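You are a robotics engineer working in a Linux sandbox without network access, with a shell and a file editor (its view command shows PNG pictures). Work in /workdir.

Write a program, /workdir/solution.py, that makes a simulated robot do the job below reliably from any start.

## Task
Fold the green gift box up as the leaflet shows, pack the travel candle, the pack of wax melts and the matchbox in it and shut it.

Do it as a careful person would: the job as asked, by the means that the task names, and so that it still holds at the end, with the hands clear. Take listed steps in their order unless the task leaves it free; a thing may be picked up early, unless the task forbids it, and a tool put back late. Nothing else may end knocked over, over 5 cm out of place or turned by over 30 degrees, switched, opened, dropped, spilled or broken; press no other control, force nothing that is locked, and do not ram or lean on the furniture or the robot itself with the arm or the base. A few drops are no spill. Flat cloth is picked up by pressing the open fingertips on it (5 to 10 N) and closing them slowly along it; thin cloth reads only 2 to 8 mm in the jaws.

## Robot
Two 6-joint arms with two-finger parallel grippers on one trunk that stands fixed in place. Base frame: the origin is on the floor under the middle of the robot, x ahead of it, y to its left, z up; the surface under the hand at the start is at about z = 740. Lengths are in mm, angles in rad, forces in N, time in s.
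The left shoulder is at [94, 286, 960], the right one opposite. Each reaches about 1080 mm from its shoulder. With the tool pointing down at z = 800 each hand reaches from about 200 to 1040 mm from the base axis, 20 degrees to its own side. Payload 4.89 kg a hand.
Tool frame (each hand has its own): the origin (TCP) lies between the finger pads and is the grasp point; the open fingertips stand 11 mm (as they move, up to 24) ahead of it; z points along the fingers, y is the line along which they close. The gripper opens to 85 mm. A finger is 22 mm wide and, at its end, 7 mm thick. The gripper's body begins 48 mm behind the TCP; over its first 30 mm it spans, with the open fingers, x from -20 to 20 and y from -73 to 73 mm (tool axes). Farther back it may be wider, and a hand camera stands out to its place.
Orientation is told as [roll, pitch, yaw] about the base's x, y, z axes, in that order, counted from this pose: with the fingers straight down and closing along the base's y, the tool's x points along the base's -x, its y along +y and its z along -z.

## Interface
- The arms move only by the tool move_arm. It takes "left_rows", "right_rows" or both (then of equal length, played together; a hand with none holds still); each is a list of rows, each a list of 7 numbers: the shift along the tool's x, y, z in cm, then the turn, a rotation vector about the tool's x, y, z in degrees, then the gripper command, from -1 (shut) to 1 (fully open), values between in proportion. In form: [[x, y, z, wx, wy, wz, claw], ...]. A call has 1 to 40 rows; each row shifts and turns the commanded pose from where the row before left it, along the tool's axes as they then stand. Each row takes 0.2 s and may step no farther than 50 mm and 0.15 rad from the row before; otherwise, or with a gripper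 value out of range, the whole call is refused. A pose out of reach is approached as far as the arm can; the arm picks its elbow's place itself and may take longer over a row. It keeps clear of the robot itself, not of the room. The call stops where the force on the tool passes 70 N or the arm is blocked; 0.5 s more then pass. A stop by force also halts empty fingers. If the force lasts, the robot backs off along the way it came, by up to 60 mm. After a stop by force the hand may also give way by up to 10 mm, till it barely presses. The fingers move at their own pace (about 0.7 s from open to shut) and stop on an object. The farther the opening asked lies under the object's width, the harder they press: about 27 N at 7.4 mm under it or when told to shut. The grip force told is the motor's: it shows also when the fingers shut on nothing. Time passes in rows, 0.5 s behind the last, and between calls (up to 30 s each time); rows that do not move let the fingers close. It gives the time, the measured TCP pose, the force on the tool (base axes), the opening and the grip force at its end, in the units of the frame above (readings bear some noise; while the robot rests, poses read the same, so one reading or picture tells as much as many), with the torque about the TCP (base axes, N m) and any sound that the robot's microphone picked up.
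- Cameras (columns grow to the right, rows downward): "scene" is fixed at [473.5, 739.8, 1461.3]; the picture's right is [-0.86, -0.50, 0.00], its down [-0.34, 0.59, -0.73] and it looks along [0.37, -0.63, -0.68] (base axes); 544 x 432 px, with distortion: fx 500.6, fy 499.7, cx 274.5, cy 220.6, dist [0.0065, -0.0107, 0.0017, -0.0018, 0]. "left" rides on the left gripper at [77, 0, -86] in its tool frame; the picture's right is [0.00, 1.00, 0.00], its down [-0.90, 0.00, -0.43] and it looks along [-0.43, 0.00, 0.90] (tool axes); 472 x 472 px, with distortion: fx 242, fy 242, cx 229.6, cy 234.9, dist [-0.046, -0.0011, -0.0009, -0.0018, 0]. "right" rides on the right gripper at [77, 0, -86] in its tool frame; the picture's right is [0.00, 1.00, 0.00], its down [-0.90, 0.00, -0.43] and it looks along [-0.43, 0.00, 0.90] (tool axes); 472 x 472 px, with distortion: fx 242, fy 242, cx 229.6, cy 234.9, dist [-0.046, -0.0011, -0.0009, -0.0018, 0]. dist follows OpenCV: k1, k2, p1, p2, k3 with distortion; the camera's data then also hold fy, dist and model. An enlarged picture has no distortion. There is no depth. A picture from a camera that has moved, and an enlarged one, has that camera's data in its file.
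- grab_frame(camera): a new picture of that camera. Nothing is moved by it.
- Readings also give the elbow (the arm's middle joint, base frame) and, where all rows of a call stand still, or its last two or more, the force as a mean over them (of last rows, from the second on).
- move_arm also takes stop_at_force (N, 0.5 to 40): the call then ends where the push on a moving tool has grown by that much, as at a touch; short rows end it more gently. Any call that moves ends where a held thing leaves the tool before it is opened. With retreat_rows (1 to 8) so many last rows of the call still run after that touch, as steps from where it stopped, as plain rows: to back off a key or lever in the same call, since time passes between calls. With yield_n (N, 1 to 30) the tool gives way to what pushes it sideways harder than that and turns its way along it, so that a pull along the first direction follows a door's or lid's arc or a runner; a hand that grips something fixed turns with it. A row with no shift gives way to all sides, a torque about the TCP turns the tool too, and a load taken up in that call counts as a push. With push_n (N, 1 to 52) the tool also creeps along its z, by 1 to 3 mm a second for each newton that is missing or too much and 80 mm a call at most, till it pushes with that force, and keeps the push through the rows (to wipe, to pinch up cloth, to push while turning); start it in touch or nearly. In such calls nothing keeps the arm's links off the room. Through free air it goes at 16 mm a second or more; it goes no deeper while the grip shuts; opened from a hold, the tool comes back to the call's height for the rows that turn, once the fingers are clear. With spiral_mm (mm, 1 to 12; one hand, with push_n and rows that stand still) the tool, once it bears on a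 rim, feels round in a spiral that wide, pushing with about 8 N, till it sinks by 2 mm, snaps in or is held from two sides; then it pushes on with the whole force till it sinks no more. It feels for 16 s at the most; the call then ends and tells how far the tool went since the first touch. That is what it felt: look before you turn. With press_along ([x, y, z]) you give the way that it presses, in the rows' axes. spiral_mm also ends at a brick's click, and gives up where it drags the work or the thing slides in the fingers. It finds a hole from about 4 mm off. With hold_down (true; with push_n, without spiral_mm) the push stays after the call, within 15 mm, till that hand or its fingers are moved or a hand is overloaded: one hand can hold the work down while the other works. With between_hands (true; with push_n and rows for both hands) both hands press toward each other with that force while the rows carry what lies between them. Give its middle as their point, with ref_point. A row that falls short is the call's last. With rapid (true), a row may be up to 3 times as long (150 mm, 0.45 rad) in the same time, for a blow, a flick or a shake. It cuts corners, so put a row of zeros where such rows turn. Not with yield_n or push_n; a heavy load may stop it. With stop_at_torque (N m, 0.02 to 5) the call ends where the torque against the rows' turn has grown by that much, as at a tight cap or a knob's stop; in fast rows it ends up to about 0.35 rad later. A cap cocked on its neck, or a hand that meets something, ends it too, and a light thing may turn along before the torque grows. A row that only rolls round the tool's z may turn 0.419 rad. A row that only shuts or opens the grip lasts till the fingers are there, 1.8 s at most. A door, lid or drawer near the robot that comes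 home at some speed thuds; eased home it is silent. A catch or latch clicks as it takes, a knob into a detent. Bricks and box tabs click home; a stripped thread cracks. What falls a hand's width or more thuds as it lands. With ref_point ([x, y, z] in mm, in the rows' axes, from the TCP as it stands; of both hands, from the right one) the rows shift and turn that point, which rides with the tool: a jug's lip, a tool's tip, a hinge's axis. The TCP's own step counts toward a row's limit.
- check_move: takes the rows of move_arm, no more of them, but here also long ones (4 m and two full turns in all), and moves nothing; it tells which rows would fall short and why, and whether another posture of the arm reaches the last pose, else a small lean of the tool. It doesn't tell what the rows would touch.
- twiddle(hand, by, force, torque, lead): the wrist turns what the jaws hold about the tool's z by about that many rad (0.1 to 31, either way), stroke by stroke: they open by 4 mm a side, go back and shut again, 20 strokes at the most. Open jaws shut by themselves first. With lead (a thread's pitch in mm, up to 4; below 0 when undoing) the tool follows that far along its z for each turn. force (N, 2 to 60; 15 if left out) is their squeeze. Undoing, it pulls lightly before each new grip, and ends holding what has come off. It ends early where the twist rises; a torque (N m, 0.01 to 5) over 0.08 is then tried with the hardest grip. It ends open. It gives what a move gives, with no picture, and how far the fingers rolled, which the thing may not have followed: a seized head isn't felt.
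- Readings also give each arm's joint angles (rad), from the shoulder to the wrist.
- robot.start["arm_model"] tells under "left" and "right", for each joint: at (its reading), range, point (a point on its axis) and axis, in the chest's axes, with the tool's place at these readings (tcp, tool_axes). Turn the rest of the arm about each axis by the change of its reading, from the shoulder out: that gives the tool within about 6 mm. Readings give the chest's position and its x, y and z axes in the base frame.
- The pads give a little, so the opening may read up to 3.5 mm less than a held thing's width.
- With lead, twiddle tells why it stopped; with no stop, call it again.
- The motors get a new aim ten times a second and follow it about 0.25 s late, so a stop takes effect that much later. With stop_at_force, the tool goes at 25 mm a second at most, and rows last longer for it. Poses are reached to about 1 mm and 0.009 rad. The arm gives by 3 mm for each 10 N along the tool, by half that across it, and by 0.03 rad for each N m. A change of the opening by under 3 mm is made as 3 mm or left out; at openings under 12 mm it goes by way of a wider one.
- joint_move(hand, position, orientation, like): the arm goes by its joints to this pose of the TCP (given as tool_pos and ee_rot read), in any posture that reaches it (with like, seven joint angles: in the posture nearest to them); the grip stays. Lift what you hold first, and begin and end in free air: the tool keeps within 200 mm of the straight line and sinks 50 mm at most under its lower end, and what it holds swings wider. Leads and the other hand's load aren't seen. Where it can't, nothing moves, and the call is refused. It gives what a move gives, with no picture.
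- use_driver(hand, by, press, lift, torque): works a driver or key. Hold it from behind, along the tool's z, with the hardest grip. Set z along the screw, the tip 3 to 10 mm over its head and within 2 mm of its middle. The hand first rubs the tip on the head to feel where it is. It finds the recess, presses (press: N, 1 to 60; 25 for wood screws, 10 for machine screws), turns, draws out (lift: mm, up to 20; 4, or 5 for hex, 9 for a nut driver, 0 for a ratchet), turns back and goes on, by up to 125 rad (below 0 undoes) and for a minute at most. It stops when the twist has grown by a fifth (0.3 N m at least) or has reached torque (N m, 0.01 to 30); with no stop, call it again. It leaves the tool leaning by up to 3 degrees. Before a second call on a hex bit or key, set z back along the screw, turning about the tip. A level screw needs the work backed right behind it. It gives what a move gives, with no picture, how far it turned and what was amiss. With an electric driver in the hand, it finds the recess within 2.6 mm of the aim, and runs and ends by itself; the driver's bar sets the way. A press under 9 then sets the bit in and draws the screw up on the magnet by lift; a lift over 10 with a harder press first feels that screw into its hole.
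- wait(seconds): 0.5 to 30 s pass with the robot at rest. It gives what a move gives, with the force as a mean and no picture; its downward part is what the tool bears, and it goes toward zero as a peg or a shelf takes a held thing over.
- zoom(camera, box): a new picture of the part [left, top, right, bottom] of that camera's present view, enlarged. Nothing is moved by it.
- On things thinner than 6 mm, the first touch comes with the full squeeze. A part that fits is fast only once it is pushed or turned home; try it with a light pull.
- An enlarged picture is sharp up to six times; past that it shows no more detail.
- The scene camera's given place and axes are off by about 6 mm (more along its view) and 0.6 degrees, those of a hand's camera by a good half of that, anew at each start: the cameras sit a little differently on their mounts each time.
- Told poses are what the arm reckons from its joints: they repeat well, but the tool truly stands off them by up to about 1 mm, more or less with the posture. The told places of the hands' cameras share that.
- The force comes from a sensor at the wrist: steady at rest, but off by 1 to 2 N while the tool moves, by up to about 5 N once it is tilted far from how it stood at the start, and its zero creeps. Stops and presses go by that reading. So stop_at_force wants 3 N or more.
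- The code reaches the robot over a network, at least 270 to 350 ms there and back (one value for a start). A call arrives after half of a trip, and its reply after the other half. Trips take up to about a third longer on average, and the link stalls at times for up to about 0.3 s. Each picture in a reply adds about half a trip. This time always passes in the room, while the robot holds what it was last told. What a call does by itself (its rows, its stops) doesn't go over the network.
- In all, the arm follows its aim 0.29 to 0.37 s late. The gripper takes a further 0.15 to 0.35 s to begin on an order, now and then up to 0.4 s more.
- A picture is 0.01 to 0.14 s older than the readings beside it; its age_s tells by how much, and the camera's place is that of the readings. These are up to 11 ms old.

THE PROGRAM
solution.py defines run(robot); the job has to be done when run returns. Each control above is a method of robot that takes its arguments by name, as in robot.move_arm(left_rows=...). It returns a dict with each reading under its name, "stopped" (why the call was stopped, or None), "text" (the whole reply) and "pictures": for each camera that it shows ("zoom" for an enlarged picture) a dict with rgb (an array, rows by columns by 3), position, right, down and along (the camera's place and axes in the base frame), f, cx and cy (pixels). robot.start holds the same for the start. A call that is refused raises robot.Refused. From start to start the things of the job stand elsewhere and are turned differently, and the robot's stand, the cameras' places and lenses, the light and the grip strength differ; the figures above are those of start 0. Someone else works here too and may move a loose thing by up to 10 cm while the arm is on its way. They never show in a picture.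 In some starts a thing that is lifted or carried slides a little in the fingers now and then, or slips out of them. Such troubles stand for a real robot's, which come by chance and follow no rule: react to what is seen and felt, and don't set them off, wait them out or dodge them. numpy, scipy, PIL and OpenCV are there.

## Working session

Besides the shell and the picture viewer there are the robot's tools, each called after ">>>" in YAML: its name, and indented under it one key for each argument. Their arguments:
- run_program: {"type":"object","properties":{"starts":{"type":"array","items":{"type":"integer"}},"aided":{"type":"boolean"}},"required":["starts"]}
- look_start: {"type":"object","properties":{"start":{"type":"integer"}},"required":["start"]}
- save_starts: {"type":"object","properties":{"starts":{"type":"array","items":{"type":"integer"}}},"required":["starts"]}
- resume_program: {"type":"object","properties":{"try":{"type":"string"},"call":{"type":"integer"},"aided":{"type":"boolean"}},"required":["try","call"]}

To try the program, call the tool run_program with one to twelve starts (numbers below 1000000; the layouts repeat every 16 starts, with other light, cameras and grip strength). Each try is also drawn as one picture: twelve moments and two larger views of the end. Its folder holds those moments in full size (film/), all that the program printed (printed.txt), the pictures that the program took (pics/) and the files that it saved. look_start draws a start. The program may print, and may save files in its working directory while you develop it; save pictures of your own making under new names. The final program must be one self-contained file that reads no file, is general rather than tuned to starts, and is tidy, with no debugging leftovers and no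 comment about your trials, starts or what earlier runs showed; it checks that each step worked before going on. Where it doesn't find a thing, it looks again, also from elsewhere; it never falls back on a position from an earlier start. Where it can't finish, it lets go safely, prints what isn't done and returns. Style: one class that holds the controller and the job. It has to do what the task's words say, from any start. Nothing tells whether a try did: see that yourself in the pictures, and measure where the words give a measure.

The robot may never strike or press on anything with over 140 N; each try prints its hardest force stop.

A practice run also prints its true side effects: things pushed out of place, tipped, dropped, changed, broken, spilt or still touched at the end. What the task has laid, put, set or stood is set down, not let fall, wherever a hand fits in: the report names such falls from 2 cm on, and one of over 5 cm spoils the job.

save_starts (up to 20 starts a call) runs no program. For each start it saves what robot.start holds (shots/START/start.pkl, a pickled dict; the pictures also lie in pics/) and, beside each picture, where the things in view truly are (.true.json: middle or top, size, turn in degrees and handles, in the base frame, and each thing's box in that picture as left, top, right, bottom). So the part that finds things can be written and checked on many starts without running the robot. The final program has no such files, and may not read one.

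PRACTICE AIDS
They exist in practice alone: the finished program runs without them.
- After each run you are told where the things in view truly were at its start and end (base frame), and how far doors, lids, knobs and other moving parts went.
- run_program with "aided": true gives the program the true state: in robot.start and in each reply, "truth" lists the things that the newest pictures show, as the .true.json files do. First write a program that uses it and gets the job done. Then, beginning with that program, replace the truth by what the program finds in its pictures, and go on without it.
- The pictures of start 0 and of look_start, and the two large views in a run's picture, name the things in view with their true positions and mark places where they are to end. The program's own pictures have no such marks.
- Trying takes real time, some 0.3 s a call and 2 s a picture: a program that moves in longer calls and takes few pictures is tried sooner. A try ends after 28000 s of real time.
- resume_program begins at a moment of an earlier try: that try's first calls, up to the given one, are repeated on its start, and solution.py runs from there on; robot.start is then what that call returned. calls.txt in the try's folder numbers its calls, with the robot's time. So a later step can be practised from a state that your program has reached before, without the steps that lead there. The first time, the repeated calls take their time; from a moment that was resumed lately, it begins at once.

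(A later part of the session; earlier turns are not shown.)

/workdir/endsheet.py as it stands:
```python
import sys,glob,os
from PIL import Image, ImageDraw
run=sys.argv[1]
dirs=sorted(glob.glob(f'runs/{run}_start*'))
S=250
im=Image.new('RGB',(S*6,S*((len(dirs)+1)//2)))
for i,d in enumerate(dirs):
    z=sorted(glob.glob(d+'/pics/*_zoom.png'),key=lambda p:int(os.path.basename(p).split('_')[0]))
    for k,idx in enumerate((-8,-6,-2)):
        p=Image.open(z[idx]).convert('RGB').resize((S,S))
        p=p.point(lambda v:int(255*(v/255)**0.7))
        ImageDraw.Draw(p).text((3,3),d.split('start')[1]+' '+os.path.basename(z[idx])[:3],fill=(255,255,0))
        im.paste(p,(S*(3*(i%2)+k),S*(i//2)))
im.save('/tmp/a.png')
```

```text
truly, at the end (base frame, mm): green gift box middle [566.0, -400.0, 741.0], turned -100.0 degrees; travel candle middle [562.0, -441.0, 755.0], turned -39.0 degrees; green gift box inside top [570.0, -401.0, 742.0], turned -100.0 degrees; matchbox middle [549.0, -393.0, 750.0], turned 173.0 degrees; green gift box left wall top middle [582.0, -313.0, 801.0], turned to 88.9 degrees (shut 90.0, open 0.0); green gift box left outer wall middle [582.0, -310.0, 771.0], turned to 89.6 degrees (shut 90.0, open 0.0); green gift box left lid wing middle [580.0, -320.0, 777.0], turned to 93.4 degrees (shut 90.0, open 0.0); green gift box left inner wall middle [582.0, -315.0, 772.0], turned to 91.4 degrees (shut 90.0, open 0.0); green gift box left front ear middle [552.0, -307.0, 770.0], turned to 89.8 degrees (shut 90.0, open 0.0); green gift box left back ear middle [611.0, -318.0, 769.0], turned to 89.8 degrees (shut 90.0, open 0.0); green gift box lid middle [566.0, -400.0, 799.0], turned to 91.0 degrees (shut 90.0, open 0.0); green gift box front wall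 middle [513.0, -390.0, 771.0], turned to 89.3 degrees (shut 90.0, open 0.0); green gift box tuck flap middle [515.0, -390.0, 770.0], turned to 88.5 degrees (shut 90.0, open 0.0); green gift box back wall middle [618.0, -409.0, 771.0], turned to 91.1 degrees (shut 90.0, open 0.0); green gift box right wall top middle [550.0, -487.0, 801.0], turned to 90.3 degrees (shut 90.0, open 0.0); green gift box right lid wing middle [551.0, -480.0, 777.0], turned to 93.3 degrees (shut 90.0, open 0.0)
truly, parts that move: green gift box left front ear turns from 90 (shut) to 0 (open) degrees: -0 at the start, -1.3 to 156.5 on the way, 89.8 at the end; green gift box right front ear turns from 90 (shut) to 0 (open) degrees: -0 at the start, -3.8 to 154.8 on the way, 89.5 at the end; green gift box left inner wall turns from 90 (shut) to 0 (open) degrees: 0 at the start, 0 to 97.6 on the way, 91.4 at the end; green gift box front wall turns from 90 (shut) to 0 (open) degrees: 0 at the start, -16.8 to 141 on the way, 89.3 at the end; green gift box left wall top turns from 90 (shut) to 0 (open) degrees: 0 at the start, 0 to 93 on the way, 88.9 at the end; green gift box left outer wall turns from 90 (shut) to 0 (open) degrees: -0 at the start, -0.7 to 90.9 on the way, 89.6 at the end; green gift box right outer wall turns from 90 (shut) to 0 (open) degrees: -0 at the start, -0 to 90.5 on the way, 89.6 at the end; green gift box right wall top turns from 90 (shut) to 0 (open) degrees: 0 at the start, 0 to 102.1 on the way, 90.3 at the end
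The box is folded, packed and shut.

start 785: the program ran to its end; ended at 986 s after 340 calls; force stops 0; side effects: none; picture: runs/090_start785/film.png
truly, at the start (base frame, mm): green gift box middle [770.0, 216.0, 741.0], turned -126.0 degrees; travel candle middle [971.0, 507.0, 753.0], turned -139.0 degrees; green gift box inside top [773.0, 214.0, 742.0], turned -126.0 degrees; pack of wax melts middle [872.0, 20.0, 751.0], turned 9.0 degrees; matchbox middle [940.0, -135.0, 748.0], turned -56.0 degrees; green gift box right inner wall middle [661.0, 67.0, 741.0], turned to -0.0 degrees (shut 90.0, open 0.0); green gift box front wall middle [703.0, 265.0, 741.0], turned to 0.0 degrees (shut 90.0, open 0.0); green gift box right wall top middle [680.0, 92.0, 741.0], turned to -0.0 degrees (shut 90.0, open 0.0); green gift box left front ear middle [770.0, 355.0, 741.0], turned to -0.0 degrees (shut 90.0, open 0.0); green gift box right front ear middle [638.0, 174.0, 741.0], turned to 0.0 degrees (shut 90.0, open 0.0); green gift box right outer wall middle [699.0, 119.0, 741.0], turned to 0.0 degrees (shut 90.0, open 0.0); green gift box right back ear middle [770.0, 78.0, 741.0], turned to 0.0 degrees (shut 90.0, open 0.0); green gift box right lid wing middle [843.0, 33.0, 741.0], turned to -0.0 degrees (shut 90.0, open 0.0); green gift box left outer wall middle [841.0, 314.0, 741.0], turned to -0.0 degrees (shut 90.0, open 0.0); green gift box left wall top middle [860.0, 340.0, 741.0], turned to -0.0 degrees (shut 90.0, open 0.0)
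truly, at the end (base frame, mm): green gift box middle [695.0, 218.0, 741.0], turned -90.0 degrees; travel candle middle [709.0, 171.0, 755.0], turned -140.0 degrees; pack of wax melts middle [697.0, 270.0, 751.0], turned 0.0 degrees; green gift box right wall top middle [695.0, 129.0, 801.0], turned to 88.6 degrees (shut 90.0, open 0.0); green gift box right front ear middle [665.0, 129.0, 770.0], turned to 89.8 degrees (shut 90.0, open 0.0); green gift box right outer wall middle [695.0, 127.0, 771.0], turned to 89.6 degrees (shut 90.0, open 0.0); green gift box right lid wing middle [695.0, 135.0, 777.0], turned to 90.2 degrees (shut 90.0, open 0.0); green gift box right inner wall middle [695.0, 131.0, 772.0], turned to 91.7 degrees (shut 90.0, open 0.0); green gift box right back ear middle [724.0, 129.0, 769.0], turned to 89.7 degrees (shut 90.0, open 0.0); green gift box lid middle [695.0, 218.0, 799.0], turned to 90.9 degrees (shut 90.0, open 0.0); green gift box front wall middle [641.0, 218.0, 771.0], turned to 89.3 degrees (shut 90.0, open 0.0); green gift box tuck flap middle [643.0, 218.0, 770.0], turned to 88.6 degrees (shut 90.0, open 0.0); green gift box back wall middle [748.0, 218.0, 771.0], turned to 91.1 degrees (shut 90.0, open 0.0); green gift box left wall top middle [694.0, 307.0, 801.0], turned to 88.8 degrees (shut 90.0, open 0.0); green gift box left back ear middle [724.0, 307.0, 769.0], turned to 89.5 degrees (shut 90.0, open 0.0); green gift box left outer wall middle [694.0, 309.0, 771.0], turned to 89.6 degrees (shut 90.0, open 0.0)
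truly, parts that move: green gift box right inner wall turns from 90 (shut) to 0 (open) degrees: -0 at the start, -0 to 102.7 on the way, 91.7 at the end; green gift box front wall turns from 90 (shut) to 0 (open) degrees: 0 at the start, -16.5 to 141.4 on the way, 89.3 at the end; green gift box right wall top turns from 90 (shut) to 0 (open) degrees: -0 at the start, -0 to 102.4 on the way, 88.6 at the end; green gift box left front ear turns from 90 (shut) to 0 (open) degrees: -0 at the start, -1.3 to 155.4 on the way, 89.5 at the end; green gift box right front ear turns from 90 (shut) to 0 (open) degrees: 0 at the start, -4.2 to 155.1 on the way, 89.8 at the end; green gift box right outer wall turns from 90 (shut) to 0 (open) degrees: 0 at the start, -0.4 to 90.5 on the way, 89.6 at the end; green gift box right back ear turns from 90 (shut) to 0 (open) degrees: 0 at the start, -0.1 to 160.2 on the way, 89.7 at the end; green gift box right lid wing turns from 90 (shut) to 0 (open) degrees: -0 at the start, -0 to 152.8 on the way, 90.2 at the end
The box is folded, packed and shut.
```

```bash
cd /workdir; cmp solution.py good_089.py && echo same; grep -nE "open\(|pickle|truth|sys\.path|imwrite|\.save\(|TODO|debug|trial|start [0-9]|run [0-9]" solution.py; grep -nE "^(import|from|class|def) " solution.py; grep -n "print(" solution.py; python3 -m pyflakes solution.py 2>&1 | head
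```

```text
same
1034:                for trial in (values + change, values - change):
1035:                    score = cover(trial)
1037:                        best, values = score, trial
2:import itertools
3:import re
5:import cv2
6:import numpy as np
7:from scipy.optimize import least_squares
8:from scipy.spatial import cKDTree
9:from scipy.spatial.transform import Rotation
56:def both_halves(half):
60:def strip(x0, y0, x1, y1):
64:def blank_panels():
89:def vec(*values):
93:def unit(v):
97:def dot(a, b):
101:def sin(degrees):
105:def cos(degrees):
109:def wrap(degrees):
113:def turn(axis, degrees):
117:def rigid(position=(0, 0, 0), axes=np.eye(3)):
123:def flat(x, y, heading=0.0, z=0.0):
127:def hinge(point, axis, degrees):
133:def carry(pose, points):
137:def within(frame, pose):
142:def shifted(pose, by):
146:def backed(pose, by):
150:def heading_of(pose):
154:def gap(a, b):
158:def turn_between(a, b):
162:def blend(a, b, share):
166:def tip_ahead(opening):
171:def tool(tip, along, camera, opening=0.0, finger=None):
183:def touching(panel, spot, along, camera):
196:def folded(name, angles):
204:def outline_of(name):
208:def edge_points(name, spacing):
218:def face_points(name):
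228:def card_points(angles):
232:def top_points(name):
240:def solve_arm(hand, poses):
259:def place_arm(hand, joints, opening=85.0):
288:def swept(hand, poses):
294:def as_balls(points, radius):
298:def room_between(balls, others):
305:def reachable(hand, poses):
309:def camera_pose(picture):
313:def is_card(colour):
317:def is_wood(colour):
323:def is_thing(name, colour, shade):
334:def grid(xs, ys, z=0.0):
338:def disc(radius):
344:def table_pin(hand, panel):
350:def front_grip(hand, angle=90.0, tipped=0.0):
357:def tipping_path(hand):
362:def leaning_path(hand):
369:def ear_path(hand, wall):
387:def ear_grip(hand, angle):
394:def tilting_motions(towards, swing):
402:def side_wall_path(hand):
415:def rolling_path(hand):
427:def pinching_path(hand):
434:def wall_grip(hand, height=26.0):
439:def rim_press(hand):
445:def rim_hold(hand):
451:def thing_grip(name, heading=0.0, lean=10.0):
461:def thing_grips(name, leans, step):
465:def moving_grips(name):
469:def packing_grips(name):
473:def packing_path(name, place):
480:def pushing_path(name):
491:def nudging_path(spot, height, shift):
498:def packing_paths():
503:def wing_path(hand):
513:def tuck_fork(hand, lid, tuck):
520:def tuck_path(hand, lid=0.0, tuck=0.0):
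525:def curling_path(hand, lid=0.0, tuck=55.0):
536:def lid_path(hand):
545:def poses_of(path):
549:def moved(frame, path):
555:def edge_stage(holder):
560:def tipping_stage(holder):
565:def ear_stage(holder):
573:def first_wall_stage(hand, swing):
581:def second_wall_stage(hand):
587:def packing_stage(closer):
594:def closing_stage(closer):
602:class GiftBoxJob:
1997:def run(robot):
660:                print(f"The {self.load[hand]} has slipped from the {hand} hand.")
1983:                print(f"The {hand} hand is not clear: {trouble}.")
1991:            print("The box is folded, packed and shut.")
1993:            print(f"Stopped, as {trouble}. Not done: {'; '.join(what for what, _ in steps)}.")
python3.13: No module named pyflakes
```

```bash
cd /workdir && python3 endsheet.py 090; grep -l slipped runs/089_start*/printed.txt runs/090_start*/printed.txt; cmp solution.py runs/090_start785/solution.py && echo identical; grep -n "#" solution.py | head -60
```

```text
runs/089_start760/printed.txt
runs/089_start765/printed.txt
runs/089_start771/printed.txt
runs/090_start772/printed.txt
runs/090_start781/printed.txt
identical
17:# The upper corner of the kitchen counter, with some margin, from the near left corner of the table's top.
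19:# The robot's mast stands behind the base's origin.
22:# The left arm; the right one is its mirror image.
28:# Where the parts begin in the row of balls that encloses an arm.
31:# The things in packing order: length, width, height, where each is set down and how far it is then pushed aside.
38:# The diameter of the white label on the candle's lid.
40:# How much redder and bluer than green the flat card is in neutral light.
43:# The box, in its own frame: origin under the middle of its floor, x to the right, y towards the lid.
50:# What a place costs the plan if it leaves an arm next to no room.
342:# Hand poses in the box's frame.
375:            # The hand turns its narrow side to the lid's wing, which swings forward with the back wall.
553:# What the two hands do at the same time, stage by stage, for choosing where the box is to lie.
617:        # Until the table is seen, all that lies ahead at its height counts as solid.
623:    # ------------------------------------------------------------------ moving
654:                # The robot keeps clear of itself. An idle arm in the way moves farther off; else the move ends here.
663:                # Card that only slides off the pads stops the move, too.
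667:            # A jolt, as of tabs that snap home, is over at once; so the hand feels its way on.
766:            # A load is carried low and over the table.
854:    # ------------------------------------------------------------------ seeing
954:                # The near edge is one of the long sides.
1156:            # The sides that face the camera widen the patch.
1201:    # ------------------------------------------------------------------ planning
1330:    # ------------------------------------------------------------------ handling the things
1505:            # It has met a wall or another thing. It goes back to where it lay, to be gripped anew.
1582:            # A finger thickens above its tip. In a narrow gap it stays a little higher, or it would wedge a neighbour aside.
1592:    # ------------------------------------------------------------------ folding
1682:                # The flat blank, seen from several sides, shows how the cameras truly sit on their mounts.
1704:            # A straight way may pass too close to the shoulder, so it bulges away from the robot where it must.
1835:        # While the first inner wall rolls over, the back wall must stand upright for its ear to fit under it.
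1882:    # ------------------------------------------------------------------ shutting
1943:                # The tuck flap is in, and the lid only needs another push.
1956:            # Seen from behind, a lid that is ajar stands out over the front wall.
1962:    # ------------------------------------------------------------------ the job
```

View /tmp/a.png

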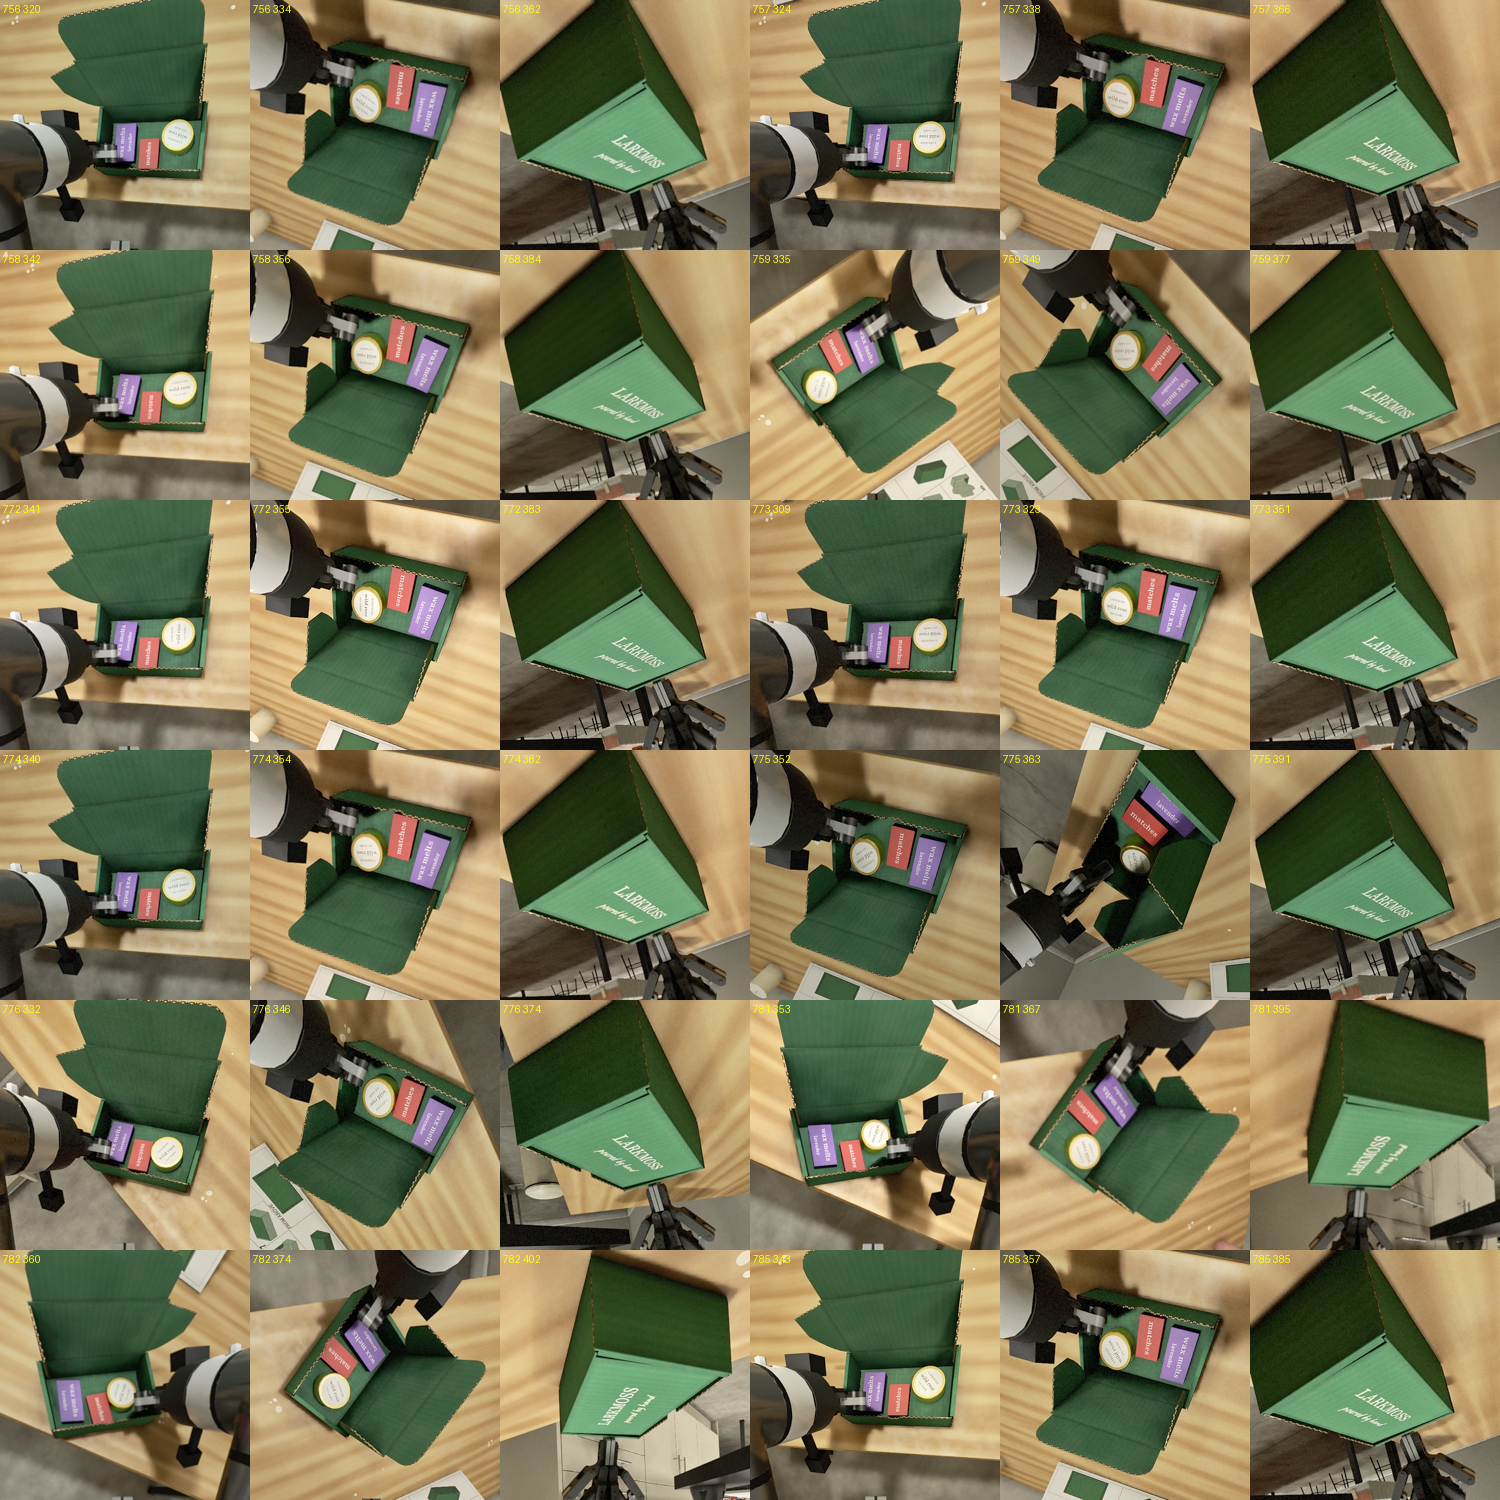

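View /workdir/runs/090_start781/film.png

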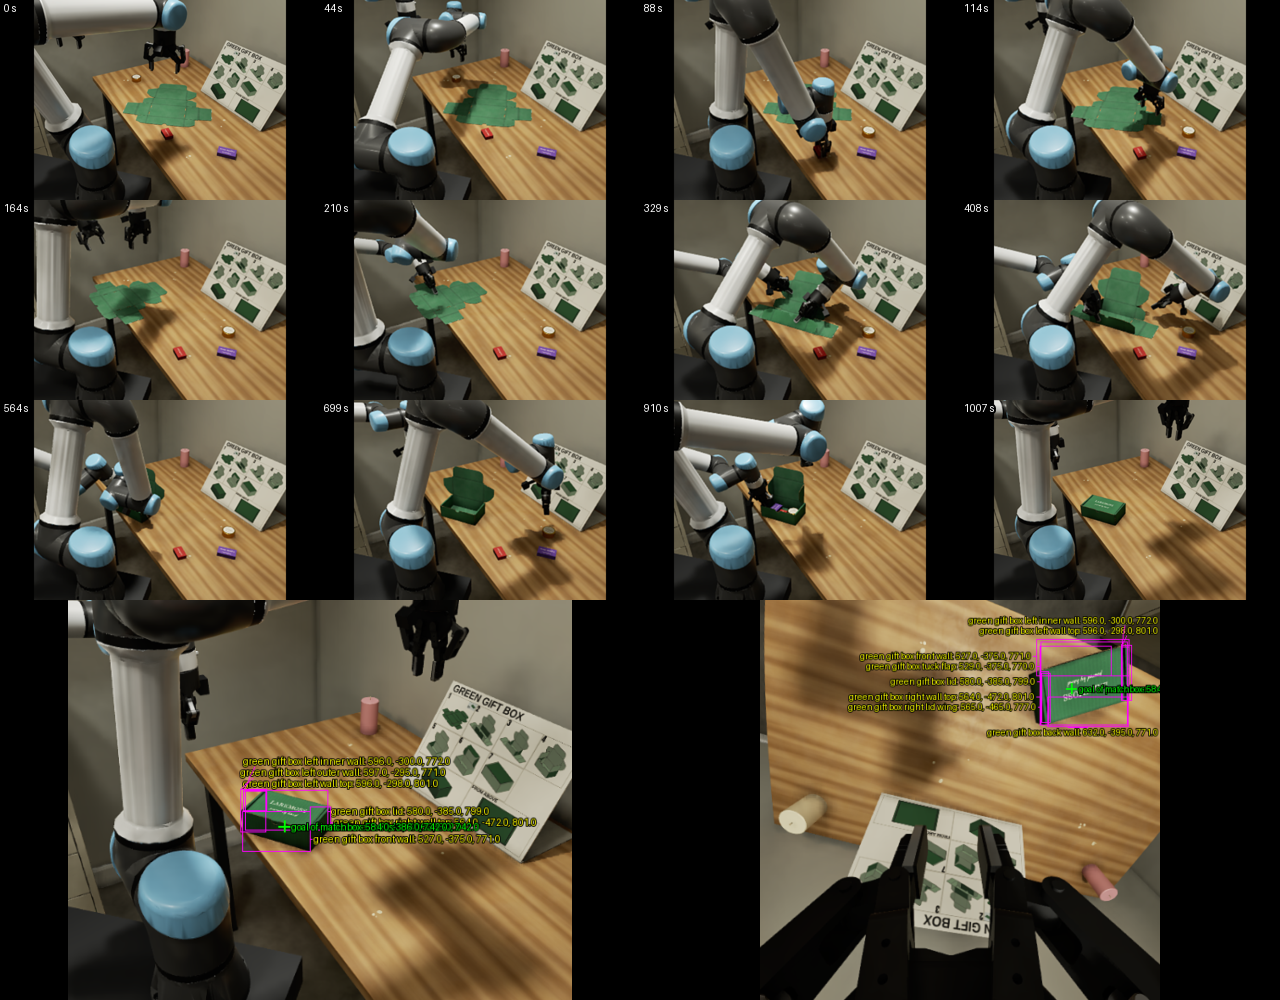

